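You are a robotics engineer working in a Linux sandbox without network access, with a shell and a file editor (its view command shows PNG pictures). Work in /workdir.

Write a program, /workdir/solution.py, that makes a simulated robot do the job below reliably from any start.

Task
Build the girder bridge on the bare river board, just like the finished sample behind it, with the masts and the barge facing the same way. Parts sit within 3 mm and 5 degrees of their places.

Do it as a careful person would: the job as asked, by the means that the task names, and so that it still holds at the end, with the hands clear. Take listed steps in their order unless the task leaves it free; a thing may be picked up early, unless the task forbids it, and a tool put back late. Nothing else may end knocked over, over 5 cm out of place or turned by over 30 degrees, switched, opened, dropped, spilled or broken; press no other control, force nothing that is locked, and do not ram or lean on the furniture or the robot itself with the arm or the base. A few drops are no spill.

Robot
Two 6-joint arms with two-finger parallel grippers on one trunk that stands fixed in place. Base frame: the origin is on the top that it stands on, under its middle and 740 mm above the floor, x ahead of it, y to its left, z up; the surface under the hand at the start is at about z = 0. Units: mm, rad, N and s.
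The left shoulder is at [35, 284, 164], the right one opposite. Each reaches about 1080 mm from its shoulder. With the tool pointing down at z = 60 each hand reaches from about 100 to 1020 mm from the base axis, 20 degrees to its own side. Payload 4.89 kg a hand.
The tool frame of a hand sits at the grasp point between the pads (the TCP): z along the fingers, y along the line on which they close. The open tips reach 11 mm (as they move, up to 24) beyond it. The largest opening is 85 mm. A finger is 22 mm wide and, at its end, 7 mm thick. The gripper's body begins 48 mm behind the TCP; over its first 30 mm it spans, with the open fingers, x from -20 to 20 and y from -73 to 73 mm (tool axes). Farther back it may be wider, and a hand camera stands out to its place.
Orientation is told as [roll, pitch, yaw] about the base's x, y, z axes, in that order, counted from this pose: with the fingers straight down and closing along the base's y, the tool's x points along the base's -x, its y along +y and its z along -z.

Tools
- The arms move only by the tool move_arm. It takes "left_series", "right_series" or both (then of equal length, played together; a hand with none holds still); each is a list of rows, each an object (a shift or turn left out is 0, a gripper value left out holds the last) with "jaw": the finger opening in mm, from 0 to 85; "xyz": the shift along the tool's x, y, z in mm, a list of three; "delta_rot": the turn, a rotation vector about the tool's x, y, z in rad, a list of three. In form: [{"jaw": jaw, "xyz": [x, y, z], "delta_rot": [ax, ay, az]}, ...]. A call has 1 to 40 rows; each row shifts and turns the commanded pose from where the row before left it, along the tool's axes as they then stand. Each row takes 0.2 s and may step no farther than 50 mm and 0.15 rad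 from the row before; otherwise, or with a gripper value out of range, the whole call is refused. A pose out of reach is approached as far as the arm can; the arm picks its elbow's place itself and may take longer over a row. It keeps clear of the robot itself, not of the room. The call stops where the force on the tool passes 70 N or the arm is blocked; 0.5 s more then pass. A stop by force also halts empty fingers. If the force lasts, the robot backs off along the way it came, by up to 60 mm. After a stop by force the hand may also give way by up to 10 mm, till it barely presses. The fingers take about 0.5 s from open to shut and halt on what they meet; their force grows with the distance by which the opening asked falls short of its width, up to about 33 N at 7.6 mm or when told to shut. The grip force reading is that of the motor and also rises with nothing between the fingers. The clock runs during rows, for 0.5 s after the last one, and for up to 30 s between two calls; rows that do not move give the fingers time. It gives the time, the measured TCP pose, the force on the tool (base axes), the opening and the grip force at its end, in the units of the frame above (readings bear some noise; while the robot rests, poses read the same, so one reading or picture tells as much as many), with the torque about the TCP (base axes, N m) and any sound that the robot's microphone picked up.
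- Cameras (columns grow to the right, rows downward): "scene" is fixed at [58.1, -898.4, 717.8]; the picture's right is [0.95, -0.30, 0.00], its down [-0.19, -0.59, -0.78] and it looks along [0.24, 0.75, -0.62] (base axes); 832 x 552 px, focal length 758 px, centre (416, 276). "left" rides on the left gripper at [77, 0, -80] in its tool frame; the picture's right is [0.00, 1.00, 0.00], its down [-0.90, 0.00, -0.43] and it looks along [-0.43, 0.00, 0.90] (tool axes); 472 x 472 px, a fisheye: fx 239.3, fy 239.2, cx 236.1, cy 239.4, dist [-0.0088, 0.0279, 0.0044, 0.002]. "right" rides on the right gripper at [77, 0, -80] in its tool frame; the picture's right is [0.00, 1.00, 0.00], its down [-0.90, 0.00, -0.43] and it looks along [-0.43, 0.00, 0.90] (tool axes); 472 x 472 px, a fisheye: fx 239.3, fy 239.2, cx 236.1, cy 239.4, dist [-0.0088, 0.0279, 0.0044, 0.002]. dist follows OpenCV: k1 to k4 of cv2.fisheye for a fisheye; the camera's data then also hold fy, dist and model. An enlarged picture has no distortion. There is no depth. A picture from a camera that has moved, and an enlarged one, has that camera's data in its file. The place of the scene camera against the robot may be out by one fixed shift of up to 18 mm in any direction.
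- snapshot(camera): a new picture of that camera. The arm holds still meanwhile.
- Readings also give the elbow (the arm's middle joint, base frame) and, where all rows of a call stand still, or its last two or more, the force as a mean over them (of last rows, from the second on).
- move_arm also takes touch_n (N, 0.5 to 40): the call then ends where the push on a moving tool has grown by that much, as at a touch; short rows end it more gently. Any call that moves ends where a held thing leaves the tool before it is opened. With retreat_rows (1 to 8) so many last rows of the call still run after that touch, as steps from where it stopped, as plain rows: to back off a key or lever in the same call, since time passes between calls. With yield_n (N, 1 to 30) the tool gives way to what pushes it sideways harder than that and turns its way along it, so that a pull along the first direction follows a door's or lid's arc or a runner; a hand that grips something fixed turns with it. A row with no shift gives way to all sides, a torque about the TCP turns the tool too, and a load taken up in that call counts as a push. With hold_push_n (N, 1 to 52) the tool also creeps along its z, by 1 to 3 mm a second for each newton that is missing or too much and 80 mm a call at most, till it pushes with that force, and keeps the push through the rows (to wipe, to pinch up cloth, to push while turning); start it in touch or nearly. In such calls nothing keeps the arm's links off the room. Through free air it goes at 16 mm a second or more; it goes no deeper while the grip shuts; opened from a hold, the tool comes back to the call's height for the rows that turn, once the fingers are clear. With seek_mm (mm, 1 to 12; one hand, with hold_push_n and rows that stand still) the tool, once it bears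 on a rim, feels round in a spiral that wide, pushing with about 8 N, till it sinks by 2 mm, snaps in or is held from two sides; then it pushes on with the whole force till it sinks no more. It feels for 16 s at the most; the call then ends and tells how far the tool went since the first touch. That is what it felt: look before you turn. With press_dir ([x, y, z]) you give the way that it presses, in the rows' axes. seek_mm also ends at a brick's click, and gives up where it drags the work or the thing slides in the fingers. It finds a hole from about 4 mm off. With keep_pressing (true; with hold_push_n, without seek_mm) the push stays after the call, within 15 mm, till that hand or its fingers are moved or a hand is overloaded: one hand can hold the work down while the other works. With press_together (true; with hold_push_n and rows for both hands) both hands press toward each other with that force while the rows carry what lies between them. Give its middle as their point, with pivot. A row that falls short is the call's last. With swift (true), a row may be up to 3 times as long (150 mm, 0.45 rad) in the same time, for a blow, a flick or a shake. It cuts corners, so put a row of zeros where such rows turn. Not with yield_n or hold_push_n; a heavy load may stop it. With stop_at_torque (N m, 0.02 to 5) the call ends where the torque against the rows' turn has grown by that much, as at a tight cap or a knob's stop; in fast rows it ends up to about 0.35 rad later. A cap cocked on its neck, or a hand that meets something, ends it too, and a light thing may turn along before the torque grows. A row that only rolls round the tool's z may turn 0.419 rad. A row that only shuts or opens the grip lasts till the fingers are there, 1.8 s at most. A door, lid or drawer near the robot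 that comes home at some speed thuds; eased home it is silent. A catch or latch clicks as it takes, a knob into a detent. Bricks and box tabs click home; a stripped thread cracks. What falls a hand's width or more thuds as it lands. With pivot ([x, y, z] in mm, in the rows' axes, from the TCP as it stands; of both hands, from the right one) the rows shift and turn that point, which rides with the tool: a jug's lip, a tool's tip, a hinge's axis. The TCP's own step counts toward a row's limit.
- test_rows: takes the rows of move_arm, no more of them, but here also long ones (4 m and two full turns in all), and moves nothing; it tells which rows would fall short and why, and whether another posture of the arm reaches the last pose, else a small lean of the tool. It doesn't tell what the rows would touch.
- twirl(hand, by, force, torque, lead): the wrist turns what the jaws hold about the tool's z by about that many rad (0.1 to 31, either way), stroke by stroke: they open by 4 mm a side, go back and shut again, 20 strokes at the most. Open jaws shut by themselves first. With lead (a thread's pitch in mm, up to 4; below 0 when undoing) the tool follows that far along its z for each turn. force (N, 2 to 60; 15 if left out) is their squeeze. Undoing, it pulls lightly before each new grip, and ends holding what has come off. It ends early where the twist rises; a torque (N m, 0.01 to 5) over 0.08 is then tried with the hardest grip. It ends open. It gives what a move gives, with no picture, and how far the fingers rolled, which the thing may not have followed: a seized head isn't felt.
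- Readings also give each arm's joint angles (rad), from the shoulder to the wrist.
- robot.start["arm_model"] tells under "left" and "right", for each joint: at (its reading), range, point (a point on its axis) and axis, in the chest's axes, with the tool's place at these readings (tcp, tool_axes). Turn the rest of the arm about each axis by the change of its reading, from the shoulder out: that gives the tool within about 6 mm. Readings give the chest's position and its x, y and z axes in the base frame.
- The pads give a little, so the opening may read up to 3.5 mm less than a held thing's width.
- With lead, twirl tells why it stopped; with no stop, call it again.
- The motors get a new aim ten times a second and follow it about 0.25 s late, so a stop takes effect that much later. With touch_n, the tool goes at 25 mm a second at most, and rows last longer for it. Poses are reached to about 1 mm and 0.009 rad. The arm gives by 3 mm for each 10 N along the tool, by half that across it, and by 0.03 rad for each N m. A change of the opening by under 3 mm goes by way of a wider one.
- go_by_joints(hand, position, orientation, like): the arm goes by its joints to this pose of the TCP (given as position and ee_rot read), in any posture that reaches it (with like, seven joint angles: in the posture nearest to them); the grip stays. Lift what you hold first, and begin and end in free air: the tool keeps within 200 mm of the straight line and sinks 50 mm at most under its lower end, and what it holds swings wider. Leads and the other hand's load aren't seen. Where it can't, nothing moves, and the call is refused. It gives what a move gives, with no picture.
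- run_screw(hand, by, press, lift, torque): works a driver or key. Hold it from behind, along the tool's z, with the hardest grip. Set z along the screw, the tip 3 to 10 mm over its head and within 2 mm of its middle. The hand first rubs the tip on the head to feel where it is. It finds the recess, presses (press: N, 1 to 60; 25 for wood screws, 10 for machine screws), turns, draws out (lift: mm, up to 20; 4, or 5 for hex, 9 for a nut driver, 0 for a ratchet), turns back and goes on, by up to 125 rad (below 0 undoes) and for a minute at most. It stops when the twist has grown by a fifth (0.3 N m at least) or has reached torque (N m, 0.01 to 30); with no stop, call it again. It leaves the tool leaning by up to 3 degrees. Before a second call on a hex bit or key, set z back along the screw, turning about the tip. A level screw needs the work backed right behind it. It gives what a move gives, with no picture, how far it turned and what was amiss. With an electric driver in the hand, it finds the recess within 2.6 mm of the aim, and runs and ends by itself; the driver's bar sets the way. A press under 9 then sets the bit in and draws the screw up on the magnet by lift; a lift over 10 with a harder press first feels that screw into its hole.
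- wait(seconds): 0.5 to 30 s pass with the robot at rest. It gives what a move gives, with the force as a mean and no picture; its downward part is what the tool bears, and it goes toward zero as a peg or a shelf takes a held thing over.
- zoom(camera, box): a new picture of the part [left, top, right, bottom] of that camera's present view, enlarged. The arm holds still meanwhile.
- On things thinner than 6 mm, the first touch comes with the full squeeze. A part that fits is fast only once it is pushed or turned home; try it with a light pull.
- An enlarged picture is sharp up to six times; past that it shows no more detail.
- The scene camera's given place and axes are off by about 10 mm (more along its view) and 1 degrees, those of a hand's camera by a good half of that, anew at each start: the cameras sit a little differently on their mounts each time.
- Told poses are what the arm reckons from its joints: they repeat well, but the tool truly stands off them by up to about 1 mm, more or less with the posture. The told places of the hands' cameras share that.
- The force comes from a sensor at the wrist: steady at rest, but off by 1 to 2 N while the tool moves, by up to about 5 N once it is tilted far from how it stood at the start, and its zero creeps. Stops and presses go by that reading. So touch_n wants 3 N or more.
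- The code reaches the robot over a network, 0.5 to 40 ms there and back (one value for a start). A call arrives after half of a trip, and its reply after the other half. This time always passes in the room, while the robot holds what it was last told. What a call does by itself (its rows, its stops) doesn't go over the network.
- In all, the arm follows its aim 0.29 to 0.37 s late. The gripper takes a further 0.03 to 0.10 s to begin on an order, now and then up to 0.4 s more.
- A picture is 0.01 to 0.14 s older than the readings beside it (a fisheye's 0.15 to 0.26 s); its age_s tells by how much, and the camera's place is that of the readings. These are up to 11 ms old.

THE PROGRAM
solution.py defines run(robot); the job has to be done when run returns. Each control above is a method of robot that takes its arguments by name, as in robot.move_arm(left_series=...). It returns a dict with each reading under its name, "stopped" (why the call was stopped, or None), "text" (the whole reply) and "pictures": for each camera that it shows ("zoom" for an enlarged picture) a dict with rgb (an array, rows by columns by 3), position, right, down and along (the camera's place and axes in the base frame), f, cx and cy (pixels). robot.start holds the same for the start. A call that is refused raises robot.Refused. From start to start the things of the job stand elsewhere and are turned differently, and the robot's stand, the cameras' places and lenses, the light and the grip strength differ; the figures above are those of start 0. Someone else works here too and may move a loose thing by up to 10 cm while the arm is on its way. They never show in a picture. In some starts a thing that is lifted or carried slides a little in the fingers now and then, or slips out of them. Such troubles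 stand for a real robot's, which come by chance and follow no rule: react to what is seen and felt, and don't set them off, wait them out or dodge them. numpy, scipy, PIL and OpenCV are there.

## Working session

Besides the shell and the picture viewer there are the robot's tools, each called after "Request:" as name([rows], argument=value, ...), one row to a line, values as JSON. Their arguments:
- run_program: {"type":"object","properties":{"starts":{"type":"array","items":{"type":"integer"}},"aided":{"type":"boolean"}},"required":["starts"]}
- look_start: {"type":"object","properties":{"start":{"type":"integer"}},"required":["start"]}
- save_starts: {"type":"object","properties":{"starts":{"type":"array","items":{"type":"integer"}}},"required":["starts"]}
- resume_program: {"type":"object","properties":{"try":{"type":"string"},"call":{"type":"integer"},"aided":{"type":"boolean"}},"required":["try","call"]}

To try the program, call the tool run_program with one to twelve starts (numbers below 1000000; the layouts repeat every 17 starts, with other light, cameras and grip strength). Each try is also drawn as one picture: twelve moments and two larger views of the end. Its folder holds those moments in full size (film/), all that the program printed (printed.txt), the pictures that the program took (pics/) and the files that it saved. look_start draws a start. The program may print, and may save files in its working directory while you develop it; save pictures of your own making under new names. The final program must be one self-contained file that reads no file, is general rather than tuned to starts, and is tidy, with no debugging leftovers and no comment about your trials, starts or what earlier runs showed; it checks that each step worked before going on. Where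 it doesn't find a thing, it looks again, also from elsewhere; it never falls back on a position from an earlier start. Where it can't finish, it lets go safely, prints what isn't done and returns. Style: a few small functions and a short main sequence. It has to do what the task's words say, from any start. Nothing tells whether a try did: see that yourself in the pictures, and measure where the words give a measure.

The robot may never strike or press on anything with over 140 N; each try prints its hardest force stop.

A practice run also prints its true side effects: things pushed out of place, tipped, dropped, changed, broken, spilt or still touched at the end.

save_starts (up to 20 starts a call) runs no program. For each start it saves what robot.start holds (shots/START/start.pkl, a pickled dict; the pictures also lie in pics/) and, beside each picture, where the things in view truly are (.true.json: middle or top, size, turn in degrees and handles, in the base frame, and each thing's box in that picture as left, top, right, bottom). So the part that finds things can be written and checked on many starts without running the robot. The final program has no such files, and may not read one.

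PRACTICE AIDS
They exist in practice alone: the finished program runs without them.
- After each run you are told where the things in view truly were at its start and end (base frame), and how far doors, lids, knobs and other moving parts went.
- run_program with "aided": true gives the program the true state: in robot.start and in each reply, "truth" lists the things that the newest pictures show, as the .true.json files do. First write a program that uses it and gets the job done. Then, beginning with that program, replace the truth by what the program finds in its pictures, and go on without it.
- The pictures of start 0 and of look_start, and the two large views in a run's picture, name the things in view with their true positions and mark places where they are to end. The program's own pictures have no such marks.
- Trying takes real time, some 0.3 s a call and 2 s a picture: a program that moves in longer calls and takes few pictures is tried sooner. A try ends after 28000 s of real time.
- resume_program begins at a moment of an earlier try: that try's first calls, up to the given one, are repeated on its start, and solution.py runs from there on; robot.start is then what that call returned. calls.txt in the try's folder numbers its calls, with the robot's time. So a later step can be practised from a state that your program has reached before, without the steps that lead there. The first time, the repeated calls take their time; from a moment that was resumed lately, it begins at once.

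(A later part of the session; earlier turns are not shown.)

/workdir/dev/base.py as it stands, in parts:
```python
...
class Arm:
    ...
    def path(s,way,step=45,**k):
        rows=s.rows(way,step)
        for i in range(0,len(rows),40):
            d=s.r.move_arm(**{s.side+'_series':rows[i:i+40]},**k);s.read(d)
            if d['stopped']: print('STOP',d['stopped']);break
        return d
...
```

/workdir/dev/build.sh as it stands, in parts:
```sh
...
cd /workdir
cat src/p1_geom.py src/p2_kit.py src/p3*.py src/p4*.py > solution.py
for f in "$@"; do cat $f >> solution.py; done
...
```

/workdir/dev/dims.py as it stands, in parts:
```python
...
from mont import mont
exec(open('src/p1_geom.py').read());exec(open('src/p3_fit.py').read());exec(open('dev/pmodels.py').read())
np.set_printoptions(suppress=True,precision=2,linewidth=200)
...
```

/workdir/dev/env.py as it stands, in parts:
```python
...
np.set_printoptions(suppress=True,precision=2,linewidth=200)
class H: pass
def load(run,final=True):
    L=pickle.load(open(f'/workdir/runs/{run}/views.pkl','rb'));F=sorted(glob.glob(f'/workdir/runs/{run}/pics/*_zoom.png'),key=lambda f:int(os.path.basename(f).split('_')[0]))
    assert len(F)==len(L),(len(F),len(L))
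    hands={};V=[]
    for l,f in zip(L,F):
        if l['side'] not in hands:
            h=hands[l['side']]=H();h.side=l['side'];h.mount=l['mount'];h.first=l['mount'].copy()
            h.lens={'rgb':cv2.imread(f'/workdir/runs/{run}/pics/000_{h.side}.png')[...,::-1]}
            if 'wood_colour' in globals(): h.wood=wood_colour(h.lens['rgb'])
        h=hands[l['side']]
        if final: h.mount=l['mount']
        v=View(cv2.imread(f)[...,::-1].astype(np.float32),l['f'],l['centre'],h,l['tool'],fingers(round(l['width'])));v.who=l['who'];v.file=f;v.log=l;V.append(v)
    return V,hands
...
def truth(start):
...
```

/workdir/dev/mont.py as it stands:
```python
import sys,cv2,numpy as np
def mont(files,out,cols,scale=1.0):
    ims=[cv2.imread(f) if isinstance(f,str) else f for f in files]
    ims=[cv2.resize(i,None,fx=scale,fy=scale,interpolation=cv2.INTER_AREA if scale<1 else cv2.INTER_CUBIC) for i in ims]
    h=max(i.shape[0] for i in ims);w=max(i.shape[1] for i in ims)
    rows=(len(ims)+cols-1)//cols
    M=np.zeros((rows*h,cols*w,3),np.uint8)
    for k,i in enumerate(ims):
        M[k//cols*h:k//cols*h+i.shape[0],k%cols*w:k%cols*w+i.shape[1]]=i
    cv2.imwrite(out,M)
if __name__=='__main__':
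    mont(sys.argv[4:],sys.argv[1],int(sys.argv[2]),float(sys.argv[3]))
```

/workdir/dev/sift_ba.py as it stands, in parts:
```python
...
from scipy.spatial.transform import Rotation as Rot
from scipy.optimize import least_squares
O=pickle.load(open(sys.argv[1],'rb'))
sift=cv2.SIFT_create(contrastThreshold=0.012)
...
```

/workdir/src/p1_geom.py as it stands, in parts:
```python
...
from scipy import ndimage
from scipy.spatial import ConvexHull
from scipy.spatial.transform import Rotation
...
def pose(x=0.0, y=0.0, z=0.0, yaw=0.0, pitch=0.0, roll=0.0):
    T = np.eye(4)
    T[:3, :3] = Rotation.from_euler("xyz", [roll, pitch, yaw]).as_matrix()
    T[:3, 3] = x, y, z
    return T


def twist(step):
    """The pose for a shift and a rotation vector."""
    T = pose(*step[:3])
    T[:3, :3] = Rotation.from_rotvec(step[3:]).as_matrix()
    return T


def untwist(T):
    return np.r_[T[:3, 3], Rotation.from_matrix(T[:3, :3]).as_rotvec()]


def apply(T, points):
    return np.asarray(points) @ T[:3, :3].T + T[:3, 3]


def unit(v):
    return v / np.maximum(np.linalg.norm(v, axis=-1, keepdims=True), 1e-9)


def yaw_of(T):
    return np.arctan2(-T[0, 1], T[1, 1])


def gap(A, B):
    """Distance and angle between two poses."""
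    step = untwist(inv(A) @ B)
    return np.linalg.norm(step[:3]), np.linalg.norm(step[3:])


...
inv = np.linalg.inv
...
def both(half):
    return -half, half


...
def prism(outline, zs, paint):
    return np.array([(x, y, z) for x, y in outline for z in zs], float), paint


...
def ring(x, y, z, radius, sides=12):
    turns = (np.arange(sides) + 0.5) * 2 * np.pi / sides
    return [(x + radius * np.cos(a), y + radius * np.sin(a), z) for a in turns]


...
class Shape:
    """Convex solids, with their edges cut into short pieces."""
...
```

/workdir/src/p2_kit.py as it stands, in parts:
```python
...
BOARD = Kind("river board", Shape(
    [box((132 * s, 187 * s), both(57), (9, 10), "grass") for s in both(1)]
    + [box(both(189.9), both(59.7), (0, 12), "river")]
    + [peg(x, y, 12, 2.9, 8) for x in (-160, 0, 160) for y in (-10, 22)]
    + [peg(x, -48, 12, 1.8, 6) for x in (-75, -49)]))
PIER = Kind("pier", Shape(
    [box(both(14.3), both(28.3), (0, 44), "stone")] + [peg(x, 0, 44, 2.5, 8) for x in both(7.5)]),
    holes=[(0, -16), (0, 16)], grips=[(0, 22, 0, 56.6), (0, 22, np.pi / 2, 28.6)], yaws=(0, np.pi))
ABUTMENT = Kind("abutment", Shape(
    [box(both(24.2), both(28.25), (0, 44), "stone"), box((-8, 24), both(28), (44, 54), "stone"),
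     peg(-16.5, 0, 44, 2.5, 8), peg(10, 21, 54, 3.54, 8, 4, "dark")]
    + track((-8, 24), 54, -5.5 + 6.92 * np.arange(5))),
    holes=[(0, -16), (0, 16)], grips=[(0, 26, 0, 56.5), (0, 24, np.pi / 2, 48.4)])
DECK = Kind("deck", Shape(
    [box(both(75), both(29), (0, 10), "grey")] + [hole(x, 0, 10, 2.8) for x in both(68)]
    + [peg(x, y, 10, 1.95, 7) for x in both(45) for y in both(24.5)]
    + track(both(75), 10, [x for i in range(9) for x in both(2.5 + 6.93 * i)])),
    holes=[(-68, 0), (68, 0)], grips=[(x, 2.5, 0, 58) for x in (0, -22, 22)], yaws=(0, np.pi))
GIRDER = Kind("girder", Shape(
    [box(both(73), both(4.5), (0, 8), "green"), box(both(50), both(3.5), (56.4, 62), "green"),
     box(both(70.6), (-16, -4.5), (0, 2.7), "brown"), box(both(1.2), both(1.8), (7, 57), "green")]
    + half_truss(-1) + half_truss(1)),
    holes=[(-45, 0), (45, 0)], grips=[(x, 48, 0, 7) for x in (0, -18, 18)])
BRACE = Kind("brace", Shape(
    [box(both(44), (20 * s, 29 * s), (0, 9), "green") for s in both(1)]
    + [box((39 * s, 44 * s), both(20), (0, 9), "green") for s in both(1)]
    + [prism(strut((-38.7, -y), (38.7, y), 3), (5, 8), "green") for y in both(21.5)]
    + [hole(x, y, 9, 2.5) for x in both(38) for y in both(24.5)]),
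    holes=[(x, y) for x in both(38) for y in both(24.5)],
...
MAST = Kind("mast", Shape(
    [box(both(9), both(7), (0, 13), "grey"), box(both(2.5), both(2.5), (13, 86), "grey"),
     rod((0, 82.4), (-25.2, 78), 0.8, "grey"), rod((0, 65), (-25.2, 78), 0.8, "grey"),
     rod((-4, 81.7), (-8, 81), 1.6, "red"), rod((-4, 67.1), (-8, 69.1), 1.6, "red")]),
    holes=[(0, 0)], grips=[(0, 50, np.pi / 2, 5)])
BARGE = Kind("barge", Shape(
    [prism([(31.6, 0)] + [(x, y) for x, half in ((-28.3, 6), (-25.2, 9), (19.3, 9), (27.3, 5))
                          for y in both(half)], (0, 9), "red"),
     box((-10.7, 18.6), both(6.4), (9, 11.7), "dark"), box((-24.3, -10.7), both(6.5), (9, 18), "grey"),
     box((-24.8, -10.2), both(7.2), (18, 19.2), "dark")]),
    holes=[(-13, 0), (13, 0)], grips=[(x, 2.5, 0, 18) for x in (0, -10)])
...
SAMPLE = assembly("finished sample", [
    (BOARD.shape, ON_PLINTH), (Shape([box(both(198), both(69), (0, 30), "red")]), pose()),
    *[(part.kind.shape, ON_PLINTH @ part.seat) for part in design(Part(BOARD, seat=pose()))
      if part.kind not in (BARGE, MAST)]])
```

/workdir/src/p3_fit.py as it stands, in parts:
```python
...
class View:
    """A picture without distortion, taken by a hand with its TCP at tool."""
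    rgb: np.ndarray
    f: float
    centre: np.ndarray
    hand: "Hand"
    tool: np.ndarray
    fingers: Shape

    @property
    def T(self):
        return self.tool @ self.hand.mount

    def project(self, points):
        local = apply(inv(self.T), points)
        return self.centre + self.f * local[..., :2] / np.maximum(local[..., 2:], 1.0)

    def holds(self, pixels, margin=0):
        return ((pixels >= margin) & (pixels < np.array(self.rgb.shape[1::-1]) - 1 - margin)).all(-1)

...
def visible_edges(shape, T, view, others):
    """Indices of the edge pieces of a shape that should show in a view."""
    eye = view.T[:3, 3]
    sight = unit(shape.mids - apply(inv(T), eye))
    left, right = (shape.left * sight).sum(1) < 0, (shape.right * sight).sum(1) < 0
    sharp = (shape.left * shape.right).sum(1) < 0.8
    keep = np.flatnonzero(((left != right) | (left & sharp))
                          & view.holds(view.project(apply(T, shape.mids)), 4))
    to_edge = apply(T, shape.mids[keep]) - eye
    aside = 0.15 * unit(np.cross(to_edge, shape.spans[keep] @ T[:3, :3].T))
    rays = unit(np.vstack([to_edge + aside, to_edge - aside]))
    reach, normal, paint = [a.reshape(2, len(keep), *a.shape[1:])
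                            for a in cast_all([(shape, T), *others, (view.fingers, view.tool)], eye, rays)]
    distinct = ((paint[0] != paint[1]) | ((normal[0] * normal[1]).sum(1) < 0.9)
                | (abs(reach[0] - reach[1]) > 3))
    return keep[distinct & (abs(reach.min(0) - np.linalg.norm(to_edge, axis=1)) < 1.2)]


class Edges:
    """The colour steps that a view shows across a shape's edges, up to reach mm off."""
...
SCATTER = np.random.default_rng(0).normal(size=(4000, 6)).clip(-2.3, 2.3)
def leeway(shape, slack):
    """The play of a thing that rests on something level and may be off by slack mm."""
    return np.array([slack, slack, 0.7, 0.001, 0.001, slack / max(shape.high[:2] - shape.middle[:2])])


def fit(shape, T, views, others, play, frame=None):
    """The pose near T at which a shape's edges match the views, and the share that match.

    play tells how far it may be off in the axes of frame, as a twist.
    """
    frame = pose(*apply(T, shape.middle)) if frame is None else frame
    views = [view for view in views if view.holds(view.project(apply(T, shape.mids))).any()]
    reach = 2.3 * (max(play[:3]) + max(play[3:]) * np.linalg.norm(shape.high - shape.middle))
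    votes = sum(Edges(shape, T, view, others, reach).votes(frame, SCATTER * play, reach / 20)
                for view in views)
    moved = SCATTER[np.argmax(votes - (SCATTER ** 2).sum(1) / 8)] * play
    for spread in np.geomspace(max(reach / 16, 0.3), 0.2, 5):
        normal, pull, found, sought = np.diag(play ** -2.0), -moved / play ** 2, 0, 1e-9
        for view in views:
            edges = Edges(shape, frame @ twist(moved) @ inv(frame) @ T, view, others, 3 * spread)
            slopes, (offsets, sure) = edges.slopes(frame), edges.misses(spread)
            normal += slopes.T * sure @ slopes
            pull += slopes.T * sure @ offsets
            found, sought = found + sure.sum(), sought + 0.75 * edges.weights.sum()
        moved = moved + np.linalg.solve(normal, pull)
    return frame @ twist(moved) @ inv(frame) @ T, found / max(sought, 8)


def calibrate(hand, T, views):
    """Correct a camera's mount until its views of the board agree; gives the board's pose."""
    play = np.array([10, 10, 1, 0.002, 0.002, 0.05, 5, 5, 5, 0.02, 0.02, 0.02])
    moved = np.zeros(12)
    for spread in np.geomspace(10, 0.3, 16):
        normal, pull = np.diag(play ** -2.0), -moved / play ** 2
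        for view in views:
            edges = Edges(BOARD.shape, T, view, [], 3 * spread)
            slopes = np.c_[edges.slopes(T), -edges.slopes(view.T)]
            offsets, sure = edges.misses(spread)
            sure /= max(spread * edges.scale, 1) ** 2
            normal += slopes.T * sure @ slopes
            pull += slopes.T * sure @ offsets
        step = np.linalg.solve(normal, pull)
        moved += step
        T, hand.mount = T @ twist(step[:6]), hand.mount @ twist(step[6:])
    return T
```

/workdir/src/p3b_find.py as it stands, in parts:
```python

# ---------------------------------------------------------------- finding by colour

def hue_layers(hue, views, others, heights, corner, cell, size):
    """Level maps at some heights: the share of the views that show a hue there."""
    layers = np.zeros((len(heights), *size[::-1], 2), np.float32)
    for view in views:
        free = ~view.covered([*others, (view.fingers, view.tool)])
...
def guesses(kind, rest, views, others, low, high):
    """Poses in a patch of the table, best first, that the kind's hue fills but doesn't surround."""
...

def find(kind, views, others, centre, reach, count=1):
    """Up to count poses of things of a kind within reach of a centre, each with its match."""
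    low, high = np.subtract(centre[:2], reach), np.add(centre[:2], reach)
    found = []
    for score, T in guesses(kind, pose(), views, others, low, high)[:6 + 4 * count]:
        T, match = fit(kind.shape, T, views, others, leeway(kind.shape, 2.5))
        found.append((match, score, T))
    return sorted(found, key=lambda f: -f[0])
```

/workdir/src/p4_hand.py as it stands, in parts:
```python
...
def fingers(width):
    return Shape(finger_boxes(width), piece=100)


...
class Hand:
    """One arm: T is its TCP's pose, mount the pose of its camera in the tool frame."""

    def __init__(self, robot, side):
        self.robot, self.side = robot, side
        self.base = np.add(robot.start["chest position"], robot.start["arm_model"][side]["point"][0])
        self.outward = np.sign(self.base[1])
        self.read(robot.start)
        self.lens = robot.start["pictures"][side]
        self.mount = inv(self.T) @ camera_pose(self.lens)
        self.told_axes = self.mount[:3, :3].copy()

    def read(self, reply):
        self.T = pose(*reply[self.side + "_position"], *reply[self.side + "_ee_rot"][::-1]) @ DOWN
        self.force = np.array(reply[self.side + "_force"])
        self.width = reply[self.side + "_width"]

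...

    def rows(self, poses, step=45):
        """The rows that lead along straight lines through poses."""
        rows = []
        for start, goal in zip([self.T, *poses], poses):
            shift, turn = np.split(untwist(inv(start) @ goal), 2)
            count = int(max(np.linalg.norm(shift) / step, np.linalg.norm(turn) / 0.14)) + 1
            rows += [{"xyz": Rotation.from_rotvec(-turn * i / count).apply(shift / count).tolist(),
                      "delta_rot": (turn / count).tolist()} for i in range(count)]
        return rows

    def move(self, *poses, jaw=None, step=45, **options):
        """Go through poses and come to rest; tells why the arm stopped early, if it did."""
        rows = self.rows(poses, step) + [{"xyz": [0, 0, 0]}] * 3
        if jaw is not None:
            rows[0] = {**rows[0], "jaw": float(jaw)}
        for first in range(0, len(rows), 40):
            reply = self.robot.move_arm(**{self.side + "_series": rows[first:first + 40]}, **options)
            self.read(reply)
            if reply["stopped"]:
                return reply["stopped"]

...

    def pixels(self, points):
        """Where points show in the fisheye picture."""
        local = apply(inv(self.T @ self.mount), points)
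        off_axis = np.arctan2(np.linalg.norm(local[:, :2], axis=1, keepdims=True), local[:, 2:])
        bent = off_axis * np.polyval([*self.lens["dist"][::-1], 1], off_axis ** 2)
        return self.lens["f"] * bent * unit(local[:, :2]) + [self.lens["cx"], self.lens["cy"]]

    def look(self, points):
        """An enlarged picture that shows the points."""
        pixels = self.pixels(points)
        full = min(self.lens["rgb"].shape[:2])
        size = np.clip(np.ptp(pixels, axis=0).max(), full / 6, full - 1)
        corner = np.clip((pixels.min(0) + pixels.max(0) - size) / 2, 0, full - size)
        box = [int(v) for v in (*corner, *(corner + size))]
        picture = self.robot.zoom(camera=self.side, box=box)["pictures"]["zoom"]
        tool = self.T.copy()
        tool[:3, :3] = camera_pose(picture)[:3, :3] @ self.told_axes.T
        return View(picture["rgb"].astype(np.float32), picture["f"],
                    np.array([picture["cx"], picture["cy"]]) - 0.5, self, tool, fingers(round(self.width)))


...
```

View /tmp/m.png

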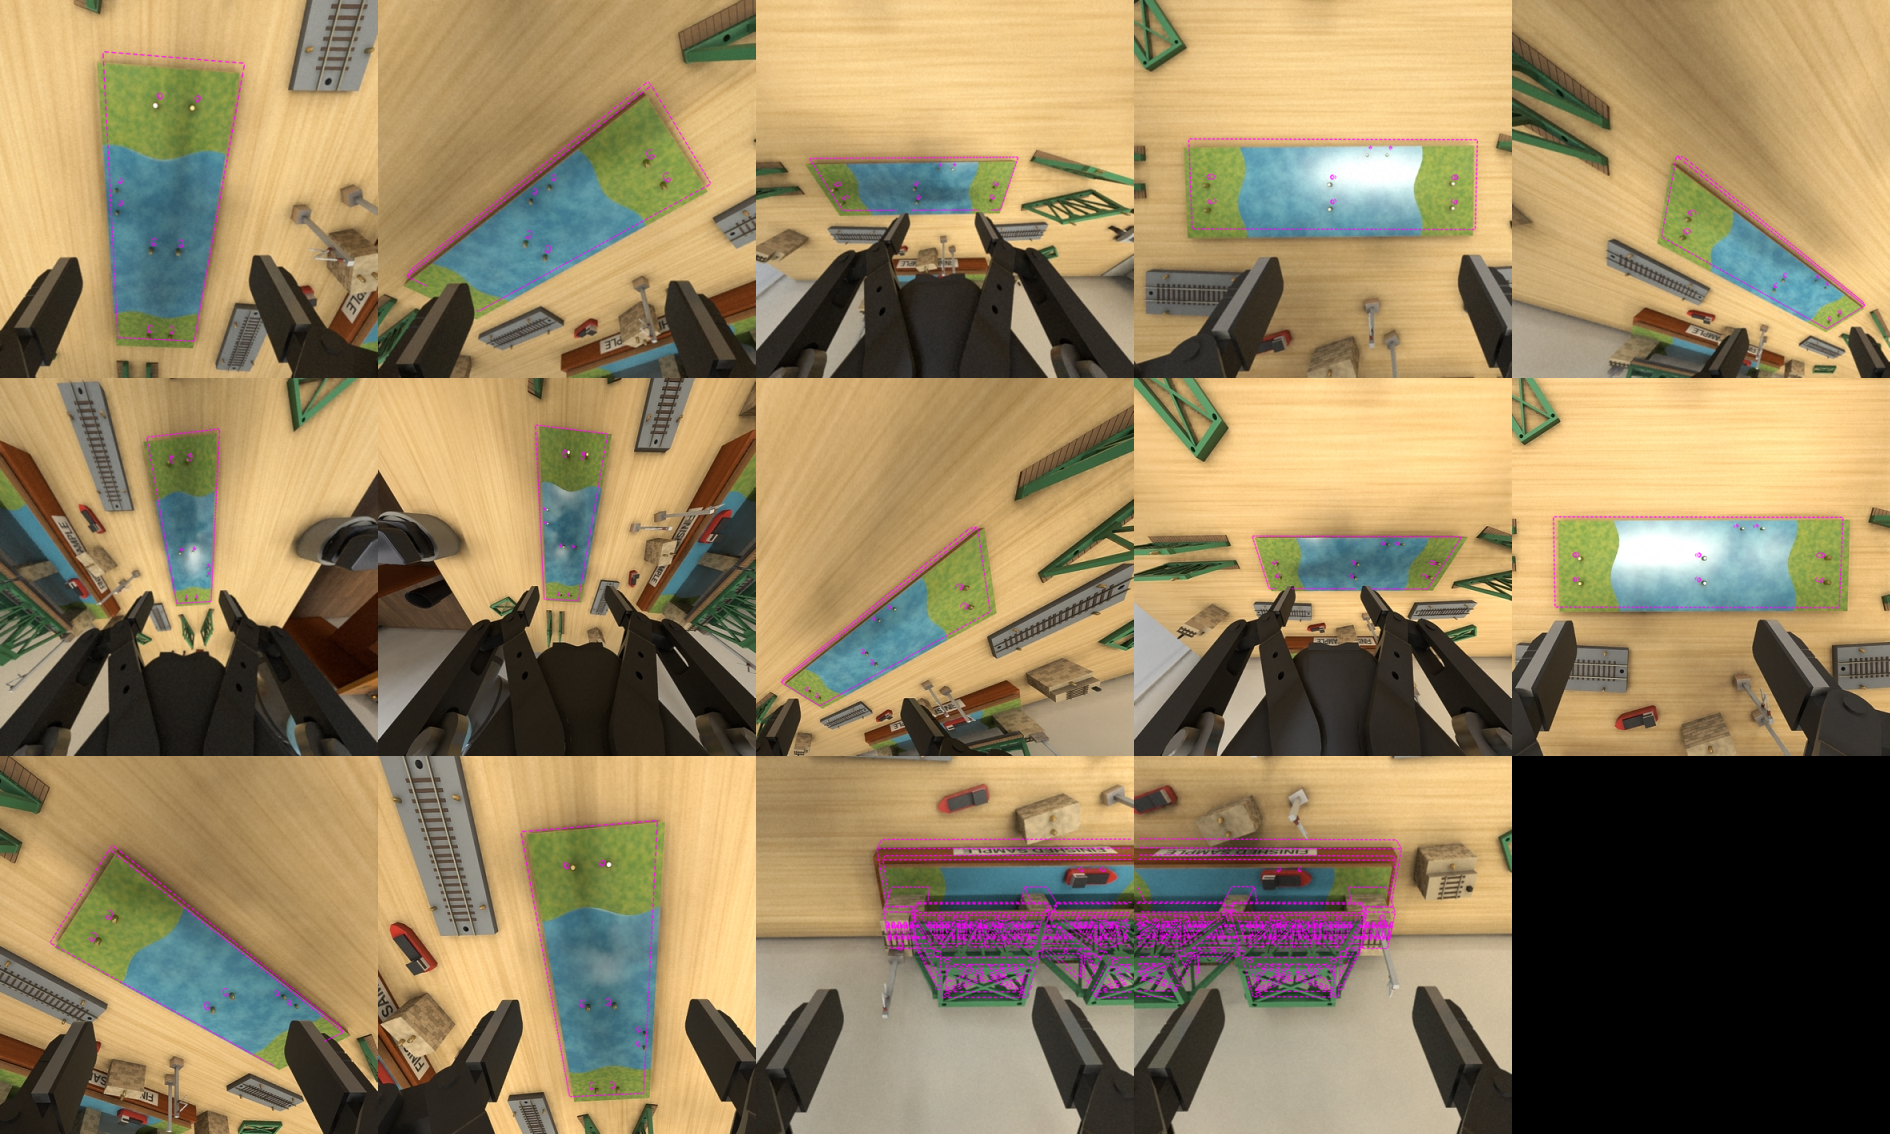

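```bash
cd /workdir; python - <<'E'
s=open('src/p3_fit.py').read()
a=s.index('    reach = 2.3 * (max');b=s.index('        normal, pull, found, sought')
s=s[:a]+'''    slack = max(*play[:3], *play[3:] * np.linalg.norm(shape.high - shape.middle) / 2)
    wide = [Edges(shape, T, view, others, 4 * slack) for view in views]
    moved = np.zeros(6)
    for narrowing in (1, 0.3):
        twists = moved + narrowing * SCATTER * play
        votes = sum(edges.votes(frame, twists, 0.35 * narrowing * slack) for edges in wide)
        moved = twists[np.argmax(votes - ((twists / play) ** 2).sum(1) / 8)]
    for spread in np.geomspace(max(slack / 5, 0.3), 0.2, 5):
'''+s[b:]
s=s[:s.index('def calibrate')]+'''def calibrate(hand, T, views):
    """Correct a camera's mount until its views of the board agree; gives the board's pose."""
    points, told = BOARD.shape.mids[::5], hand.mount
    doubt = np.array([10, 10, 1, 0.002, 0.002, 0.05, 8, 8, 8, 0.02, 0.02, 0.02])

    def errors(change, seen):
        hand.mount = told @ twist(change[6:])
        board = apply(T @ twist(change[:6]), points)
        return np.concatenate([change / doubt] + [(view.project(board) - pixels)[view.holds(pixels)].ravel()
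                                                  for view, pixels in zip(views, seen)])

    change = np.zeros(12)
    for slack in (9, 3, 1):
        play = slack * np.array([1, 1, 1, 0.002, 0.002, 0.003])
        poses = [fit(BOARD.shape, T @ twist(change[:6]), [view], [], play)[0] for view in views]
        seen = [view.project(apply(board, points)) for view, board in zip(views, poses)]
        change = least_squares(errors, change, args=[seen], loss="soft_l1", f_scale=0.5, x_scale=doubt).x
        hand.mount = told @ twist(change[6:])
    return T @ twist(change[:6])

'''
open('src/p3_fit.py','w').write(s)
s=open('src/p1_geom.py').read()
s=s.replace("from scipy.spatial import ConvexHull","from scipy.optimize import least_squares\nfrom scipy.spatial import ConvexHull")
open('src/p1_geom.py','w').write(s)
s=open('src/p4_hand.py').read()
a=s.index('    def pixels(self');b=s.index('        picture = self.robot.zoom')
s=s[:a]+'''    def look(self, points):
        """An enlarged picture that shows the points, as far as a narrow one can."""
        local = apply(inv(self.T @ self.mount), points)
        flat = np.clip(local[:, :2] / np.maximum(local[:, 2:], 1), -0.9, 0.9)
        middle, half = (flat.min(0) + flat.max(0)) / 2, max(np.ptp(flat, axis=0).max() / 2, 0.17)
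        corners = middle + half * np.array([[[-1, -1], [-1, 1], [1, -1]], [[1, 1], [1, -1], [-1, 1]]])
        off_axis = np.arctan(np.linalg.norm(corners, axis=-1, keepdims=True))
        bent = off_axis * np.polyval([*self.lens["dist"][::-1], 1], off_axis ** 2)
        pixels = self.lens["f"] * bent * unit(corners) + [self.lens["cx"], self.lens["cy"]]
        box = np.clip([*pixels[0, :2, 0].max(keepdims=True), pixels[0, ::2, 1].max(),
                       pixels[1, :2, 0].min(), pixels[1, ::2, 1].min()], 0, len(self.lens["rgb"]))
        box = [int(edge) for edge in box]
'''+s[b:]
s=s.replace('''        corners = middle + half * np.array([[[-1, -1], [-1, 1], [1, -1]], [[1, 1], [1, -1], [-1, 1]]])
''','''        corners = middle + half * np.array([[(x, y) for x in both(1)] for y in both(1)])
''').replace('''        box = np.clip([*pixels[0, :2, 0].max(keepdims=True), pixels[0, ::2, 1].max(),
                       pixels[1, :2, 0].min(), pixels[1, ::2, 1].min()], 0, len(self.lens["rgb"]))
        box = [int(edge) for edge in box]
''','''        sides = pixels[:, 0, 0].max(), pixels[0, :, 1].max(), pixels[:, 1, 0].min(), pixels[1, :, 1].min()
        box = [int(np.clip(side, 0, len(self.lens["rgb"]))) for side in sides]
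''')
open('src/p4_hand.py','w').write(s)
E
cat > /tmp/t5.py <<'E'
exec(open('/workdir/dev/env.py').read())
for run in sorted(glob.glob('/workdir/runs/009_*')):
    run=os.path.basename(run);V,hs=load(run)
    for h in hs.values(): h.mount=h.first
    B0=guesses(BOARD,pose(),V[:12],[],np.array([100,-900]),np.array([700,900]))[0][1]
    for side,h in hs.items():
        W=[v for v in V if v.who=='cal' and v.hand is h];t=time.time()
        B=calibrate(h,B0,W)
        print(run,side,untwist(inv(h.first)@h.mount)*[1,1,1,57.3,57.3,57.3],B[:3,3],np.degrees(yaw_of(B)).round(2),np.array([fit(BOARD.shape,B@pose(yaw=a),W,[],leeway(BOARD.shape,1))[1] for a in(0,np.pi)]),round(time.time()-t,1))
    pickle.dump({s:h.mount for s,h in hs.items()},open(f'/workdir/runs/{run}/mounts.pkl','wb'))
E
python /tmp/t5.py
```

```text
009_start19 left [ 0.23  2.82 -0.64  0.09  0.09  0.07] [329.12   0.14  -0.36] 90.04 [0.86 0.96] 1.6
009_start19 right [ 1.92 -2.61 -1.9   0.14 -0.04 -0.16] [328.92   0.4   -0.77] 90.16 [0.85 0.94] 1.7
009_start23 left [-1.36 -3.36  5.91 -0.23 -0.22 -0.07] [ 329.6  -500.52    1.51] -89.8 [0.95 0.86] 1.3
009_start23 right [ 2.2  -0.48  5.36  0.31 -0.2   0.14] [ 329.11 -500.46   -0.39] -89.97 [0.97 0.84] 1.4
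009_start24 left [-1.49 -0.54 10.34 -0.04  0.06 -0.25] [228.56  50.05   0.61] 90.06 [0.84 0.93] 1.9
009_start24 right [ 3.2   4.62 -6.65 -0.53 -0.15  0.11] [229.16  49.94   0.03] 90.36 [0.85 0.93] 1.6
009_start25 left [-6.7  -1.22  2.31  0.51 -0.12  0.15] [329.56  -0.25   0.65] 90.16 [0.87 0.97] 1.6
009_start25 right [ 2.07 -8.65  0.97  0.14  0.31  0.42] [329.03  -0.2    0.21] 90.18 [0.86 0.94] 1.6
009_start27 left [-3.81 -2.22 11.2  -0.4  -0.01  0.36] [329.4  100.11  -0.33] 90.16 [0.86 0.94] 1.6
009_start27 right [ -5.03  -0.25 -10.05  -0.44  -0.06  -0.34] [328.76 100.34   0.26] 90.51 [0.85 0.93] 1.5
009_start31 left [ -1.28  -3.18 -15.95  -0.18   0.39   0.5 ] [229.16   0.13   0.54] -89.91 [0.93 0.83] 1.5
009_start31 right [ 1.19 -1.01 -1.97 -0.14  0.24  0.11] [228.69  -0.02  -0.34] -89.95 [0.94 0.85] 1.6
```

```bash
cd /workdir; cat > /tmp/t6.py <<'E'
exec(open('/workdir/dev/env.py').read())
for run in ['009_start24','009_start27','009_start31']:
    V,hs=load(run);B0=[p for p in truth(int(run[9:])) if p.kind is BOARD][0].T
    for side,h in hs.items():
        h.mount=h.first
        W=[v for v in V if v.who=='cal' and v.hand is h]
        B=calibrate(h,B0,W)
        print(run,side,untwist(inv(h.first)@h.mount)*[1,1,1,57.3,57.3,57.3],B[:3,3],np.degrees(yaw_of(B)).round(2))
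        for v in W:
            F,q=fit(BOARD.shape,B,[v],[],np.array([1,1,1,.0001,.0001,.01]));print('    ',untwist(inv(B)@F)[[0,1,2,5]]*[1,1,1,57.3],round(q,2),round(v.f))
E
python /tmp/t6.py
```

```text
009_start24 left [-2.08 -0.56 10.56 -0.08  0.19 -0.16] [228.72  50.19   0.92] -89.99
     [-0.18  0.05  0.19  0.  ] 1.0 110
     [ 0.08 -0.1  -0.14  0.01] 0.86 173
     [-0.08  0.43 -0.03  0.11] 0.94 110
     [-0.04  0.01 -0.09 -0.05] 0.98 301
     [ 0.04 -0.03  0.03  0.05] 0.94 371
     [-0.05 -0.04 -0.11 -0.01] 0.94 354
009_start24 right [ 3.32  5.09 -6.7  -0.46 -0.17  0.32] [228.93  49.86   0.19] -89.85
     [-0.02  0.02 -0.2   0.02] 0.97 281
     [0.02 0.02 0.02 0.01] 0.89 327
     [-0.01  0.41 -0.14 -0.08] 0.92 110
     [ 0.03 -0.03 -0.05 -0.  ] 1.01 299
     [-0.03 -0.21  0.15 -0.01] 0.83 169
     [-0.05 -0.08  0.1   0.01] 1.0 110
009_start27 left [-3.8  -2.24 11.19 -0.39 -0.01  0.35] [329.32 100.06  -0.22] -89.83
     [-0.23 -0.35 -0.17  0.03] 1.0 110
     [ 0.07 -0.06  0.06 -0.03] 0.9 172
     [-0.25  0.12 -0.17  0.16] 0.93 110
     [-0.11  0.09 -0.13 -0.03] 0.98 299
     [-0.    0.17 -0.07  0.05] 0.93 375
     [-0.03 -0.07 -0.16 -0.03] 0.95 354
009_start27 right [-5.52  0.36 -9.83 -0.32  0.05 -0.3 ] [328.73 100.53   0.29] -89.48
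     [-0.2  -0.19 -0.04  0.  ] 1.0 110
     [ 0.01  0.04 -0.17  0.01] 0.85 168
     [-0.01  0.64 -0.27  0.1 ] 0.9 110
     [-0.04  0.01 -0.15 -0.02] 1.0 296
     [ 0.06 -0.11  0.27  0.04] 0.97 326
     [ 0.02 -0.03 -0.25 -0.05] 0.97 284
009_start31 left [ -1.28  -3.17 -15.95  -0.18   0.39   0.5 ] [229.16   0.13   0.54] -89.91
     [-0.08 -0.04 -0.23  0.01] 1.0 110
     [-0.04 -0.08  0.12  0.04] 0.87 168
     [-0.04  0.63 -0.31  0.  ] 0.9 110
     [-0.   -0.06 -0.06 -0.02] 1.0 300
     [ 0.03  0.02 -0.06  0.04] 0.93 324
     [ 0.05 -0.02  0.01 -0.02] 0.96 284
009_start31 right [ 1.18 -0.98 -1.98 -0.13  0.24  0.13] [228.68  -0.03  -0.33] -89.97
     [-0.06  0.1  -0.02  0.04] 0.97 284
     [ 0.18  0.04 -0.12  0.01] 0.92 328
     [ 0.14  0.13  0.08 -0.01] 0.98 110
     [-0.06  0.    0.13 -0.02] 1.01 297
     [ 0.03 -0.22  0.22 -0.  ] 0.79 169
     [-0.11 -0.15 -0.11 -0.  ] 1.0 110
```

```bash
cd /workdir; python - <<'E'
s=open('src/p3_fit.py').read()
s=s.replace('''    """A picture without distortion, taken by a hand with its TCP at tool."""''','''    """A picture without distortion, taken by a hand with its TCP at tool, past what blocks it."""''').replace("    fingers: Shape\n","    blocking: list\n").replace("(view.fingers, view.tool)]","*view.blocking]")
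open('src/p3_fit.py','w').write(s)
s=open('src/p3b_find.py').read()
s=s.replace("(view.fingers, view.tool)]","*view.blocking]")
s=s[:s.index('def find(')]+'''def find(kind, views, others, centre, reach, count=1):
    """The poses of up to count things of a kind within reach of a centre, best first."""
    low, high = np.subtract(centre[:2], reach), np.add(centre[:2], reach)
    tried = [fit(kind.shape, T, views, others, leeway(kind.shape, 2.5))
             for _, T in guesses(kind, pose(), views, others, low, high)[:4 + 4 * count]]
    found = []
    for T, match in sorted(tried, key=lambda result: -result[1]):
        if match > GOOD_MATCH and all(gap(T, other)[0] > 25 for other in found):
            found.append(T)
    return found[:count]

'''
s=s.replace('''by colour

''','''by colour

GOOD_MATCH = 0.6


''',1)
open('src/p3b_find.py','w').write(s)
s=open('src/p4_hand.py').read()
s=s.replace("def look(self, points):","def look(self, points, past=()):").replace("self, tool, fingers(round(self.width)))","self, tool,\n                    [(fingers(round(self.width)), tool), *past])")
s=s.replace('''        self.told_axes = self.mount[:3, :3].copy()
''','''        self.told_axes = self.mount[:3, :3].copy()
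        self.load = self.held = None
''').replace('''    """One arm: T is its TCP's pose, mount the pose of its camera in the tool frame."""''','''    """One arm: T is its TCP's pose; mount and held are its camera's and its load's, in the tool frame."""''')
s=s.replace('''    def rows(self, poses, step=45):
        """The rows that lead along straight lines through poses."""''','''    def rows(self, poses, step=45, swing=0.14):
        """The rows that lead along straight lines through poses."""''').replace("np.linalg.norm(turn) / 0.14","np.linalg.norm(turn) / swing")
s=s.replace('''    def move(self''','''    def can_go(self, poses):
        """Whether the robot itself finds these poses in reach, one after the other."""
        rows = self.rows(poses[::-1][::len(poses) // 20 + 1][::-1], 1000, 3)
        return "fall short" not in self.robot.test_rows(**{self.side + "_series": rows})["text"]

    def move(self''')
open('src/p4_hand.py','w').write(s)
s=open('dev/env.py').read()
s=s.replace("fingers(round(l['width'])))","[(fingers(round(l['width'])),l['tool'])]+[(KINDS[n].shape,T) for n,T in l.get('past',[])])").replace("class H: pass","class H: pass\nKINDS={k.name:k for k in (PIER,BARGE,ABUTMENT,DECK,BRACE,MAST,GIRDER,BOARD)}")
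open('dev/env.py','w').write(s)
E
cat > /tmp/t7.py <<'E'
exec(open('/workdir/dev/env.py').read())
STAND=Shape([prism([p[:2] for p in ring(0,0,0,85)],(0,230),'robot')],piece=100)
for run in sys.argv[1:]:
    V,hs=load(run);P=truth(int(run[9:]));B=[p for p in P if p.kind is BOARD][0].T
    for s,m in pickle.load(open(f'/workdir/runs/{run}/mounts.pkl','rb')).items(): hs[s].mount=m
    known=[(BOARD.shape,B),(SAMPLE.shape,B@pose(0,335)),(STAND,pose(60,420)),(STAND,pose(60,-420))]
    print(run)
    for kind,n in ((DECK,2),(ABUTMENT,2),(GIRDER,4),(BRACE,2),(PIER,1),(BARGE,1),(MAST,2)):
        t=time.time();G=guesses(kind,pose(),V[:12],known,B[:2,3]+(-290,-600),B[:2,3]+(410,600));t1=time.time()-t;out=[]
        for sc,T in G[:4+4*n]:
            F,q=fit(kind.shape,T,V[:12],known,leeway(kind.shape,2.5))
            d=min((gap(F,p.T@pose(yaw=a)) for p in P if p.kind is kind for a in kind.yaws),key=lambda g:g[0]+g[1])
            out.append((q,sc,'OK' if d[0]<3 and d[1]<.1 else 'turn' if d[0]<25 else 'x',F))
        print(' ',kind.name,'%.1f %.1f'%(t1,time.time()-t),' '.join(f'{o[2]}:{o[0]:.2f}/{o[1]:.2f}' for o in sorted(out,key=lambda o:-o[0])[:n+5]))
        known+=[(kind.shape,o[3]) for o in out if o[2]=='OK'][:n]
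E
python /tmp/t7.py 009_start19 009_start23 009_start24 & python /tmp/t7.py 009_start25 009_start27 009_start31 > /tmp/o2; wait; cat /tmp/o2
```

```text
009_start19
  deck 1.2 7.3 OK:0.98/0.94 OK:0.97/0.92 x:0.71/0.70 x:0.41/0.46 x:0.40/0.48 x:0.36/0.49 x:0.35/0.48
  abutment 2.2 4.3 OK:0.82/0.77 turn:0.54/0.80 turn:0.52/0.72 turn:0.52/0.80 turn:0.51/0.71 turn:0.51/0.73 turn:0.49/0.74
  girder 1.4 10.0 OK:0.88/0.79 OK:0.86/0.86 OK:0.85/0.86 OK:0.84/0.91 turn:0.77/0.81 turn:0.77/0.89 turn:0.77/0.80 turn:0.72/0.89 x:0.62/0.58
  brace 1.0 2.2 x:1.02/0.37 x:1.01/0.37 x:0.99/0.37 OK:0.95/0.90 x:0.94/0.37 OK:0.81/0.82 x:0.52/0.39
  pier 1.4 1.8 OK:0.97/0.62 x:0.80/0.69 x:0.61/0.75 x:0.31/0.65 x:0.30/0.46 x:0.29/0.65
  barge 1.6 2.3 x:0.51/0.46 turn:0.46/0.43 x:0.44/0.71 x:0.44/0.44 x:0.42/0.54 x:0.39/0.43
  mast 2.1 3.0 OK:0.85/0.60 turn:0.80/0.62 turn:0.65/0.58 turn:0.62/0.62 turn:0.57/0.58 x:0.35/0.60 x:0.35/0.65
009_start23
  deck 1.6 6.7 OK:0.99/0.90 OK:0.98/0.89 x:0.36/0.33 x:0.34/0.35 x:0.33/0.49 x:0.33/0.45 x:0.32/0.35
  abutment 2.2 3.5 OK:0.96/0.70 turn:0.45/0.73 turn:0.41/0.70 turn:0.40/0.70 turn:0.38/0.70 turn:0.34/0.72 turn:0.33/0.70
  girder 2.6 10.3 OK:0.91/0.84 OK:0.87/0.82 turn:0.82/0.81 OK:0.82/0.86 OK:0.78/0.90 turn:0.77/0.86 turn:0.76/0.88 turn:0.73/0.90 x:0.56/0.45
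  brace 1.5 3.4 x:1.01/0.36 x:1.00/0.36 OK:0.89/0.89 x:0.88/0.37 OK:0.85/0.90 turn:0.43/0.40 x:0.43/0.36
  pier 1.8 2.2 turn:0.53/0.71 x:0.41/0.75 x:0.39/0.71 x:0.38/0.76 x:0.29/0.74 x:0.23/0.66
  barge 1.6 2.3 OK:0.85/0.46 turn:0.56/0.47 x:0.47/0.49 x:0.47/0.48 x:0.46/0.54 x:0.45/0.48
  mast 2.6 3.5 OK:0.95/0.69 OK:0.93/0.59 OK:0.92/0.60 turn:0.87/0.66 turn:0.59/0.62 turn:0.56/0.58 turn:0.54/0.62
009_start24
  deck 1.4 11.0 OK:0.99/0.95 OK:0.98/0.94 x:0.64/0.65 x:0.51/0.63 x:0.44/0.54 x:0.41/0.49 x:0.41/0.56
  abutment 2.5 6.0 OK:0.88/0.73 OK:0.85/0.79 turn:0.60/0.77 turn:0.60/0.77 turn:0.59/0.81 turn:0.59/0.77 turn:0.57/0.84
  girder 1.8 12.7 OK:0.83/0.87 turn:0.78/0.87 turn:0.76/0.86 x:0.73/0.80 x:0.68/0.87 turn:0.67/0.91 x:0.47/0.54 x:0.46/0.46 x:0.44/0.49
  brace 1.0 3.7 x:1.00/0.37 x:0.99/0.37 x:0.97/0.37 OK:0.89/0.90 OK:0.77/0.92 turn:0.43/0.37 x:0.43/0.37
  pier 1.7 2.6 x:0.51/0.57 turn:0.51/0.70 turn:0.46/0.65 x:0.45/0.55 turn:0.43/0.68 x:0.40/0.56
  barge 1.6 2.8 x:0.59/0.55 x:0.51/0.54 x:0.46/0.54 x:0.46/0.54 x:0.46/0.54 x:0.46/0.59
  mast 2.6 4.7 OK:0.76/0.72 turn:0.70/0.62 turn:0.67/0.71 turn:0.63/0.73 turn:0.61/0.75 turn:0.58/0.72 turn:0.57/0.64
009_start25
  deck 1.2 7.3 OK:0.97/0.89 OK:0.93/0.91 x:0.40/0.44 x:0.38/0.45 x:0.37/0.50 x:0.34/0.50 x:0.32/0.47
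  abutment 2.0 3.8 turn:0.82/0.62 turn:0.70/0.58 turn:0.63/0.62 turn:0.61/0.58 turn:0.59/0.73 turn:0.56/0.61 turn:0.54/0.62
  girder 1.4 8.8 OK:0.88/0.89 OK:0.85/0.87 turn:0.83/0.84 OK:0.83/0.81 OK:0.80/0.84 turn:0.79/0.88 turn:0.74/0.80 turn:0.70/0.85 x:0.45/0.37
  brace 0.9 2.4 OK:0.94/0.87 x:0.93/0.37 x:0.84/0.37 OK:0.77/0.62 x:0.76/0.37 x:0.72/0.36 x:0.47/0.38
  pier 1.8 2.2 x:0.59/0.63 x:0.54/0.70 x:0.54/0.75 x:0.54/0.78 x:0.49/0.65 x:0.44/0.79
  barge 1.5 2.0 x:0.54/0.45 x:0.50/0.44 turn:0.49/0.46 x:0.49/0.43 x:0.46/0.60 x:0.45/0.43
  mast 2.3 3.5 OK:0.73/0.54 turn:0.60/0.53 turn:0.57/0.56 turn:0.54/0.53 turn:0.53/0.53 turn:0.48/0.55 x:0.45/0.53
009_start27
  deck 1.5 6.0 OK:0.95/0.95 OK:0.93/0.90 x:0.45/0.47 x:0.44/0.48 x:0.42/0.57 x:0.38/0.52 x:0.36/0.48
  abutment 2.2 3.6 OK:0.89/0.75 turn:0.53/0.76 turn:0.52/0.77 turn:0.49/0.77 turn:0.48/0.78 turn:0.48/0.79 turn:0.46/0.81
  girder 1.5 10.6 turn:0.83/0.86 OK:0.82/0.86 OK:0.80/0.87 turn:0.77/0.85 OK:0.74/0.83 turn:0.73/0.89 turn:0.72/0.86 turn:0.67/0.89 x:0.50/0.67
  brace 1.6 3.5 OK:0.94/0.85 OK:0.73/0.90 x:0.51/0.37 turn:0.36/0.41 turn:0.36/0.43 x:0.36/0.37 x:0.34/0.37
  pier 1.9 2.1 OK:0.77/0.66 x:0.54/0.79 x:0.45/0.76 x:0.42/0.69 x:0.39/0.64 x:0.35/0.62
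  barge 1.7 2.9 OK:0.73/0.48 x:0.52/0.49 x:0.52/0.51 x:0.50/0.71 turn:0.48/0.51 x:0.47/0.53
  mast 3.0 4.5 OK:0.70/0.75 OK:0.65/0.82 turn:0.60/0.83 turn:0.53/0.78 turn:0.52/0.77 turn:0.51/0.75 turn:0.50/0.74
009_start31
  deck 1.4 9.8 OK:0.98/0.92 OK:0.96/0.96 x:0.43/0.43 x:0.37/0.50 x:0.31/0.49 x:0.30/0.52 x:0.29/0.46
  abutment 2.8 5.6 OK:0.93/0.80 turn:0.64/0.82 turn:0.55/0.80 x:0.53/0.63 turn:0.53/0.75 turn:0.52/0.73 turn:0.51/0.80
  girder 2.1 13.4 OK:0.83/0.87 OK:0.82/0.86 OK:0.81/0.75 turn:0.76/0.83 turn:0.74/0.86 turn:0.74/0.89 OK:0.72/0.64 turn:0.66/0.59 x:0.55/0.72
  brace 1.4 4.3 OK:1.01/0.90 OK:0.93/0.89 x:0.89/0.38 x:0.78/0.38 x:0.52/0.39 x:0.46/0.38 turn:0.41/0.41
  pier 1.6 2.3 OK:0.96/0.81 x:0.67/0.83 x:0.55/0.73 x:0.53/0.73 x:0.39/0.70 x:0.37/0.51
  barge 1.6 2.9 x:0.53/0.49 x:0.49/0.58 x:0.46/0.51 x:0.46/0.58 x:0.45/0.54 x:0.44/0.49
  mast 2.6 4.9 OK:0.78/0.65 turn:0.72/0.66 turn:0.72/0.66 turn:0.65/0.64 turn:0.64/0.66 turn:0.63/0.65 turn:0.62/0.65
```

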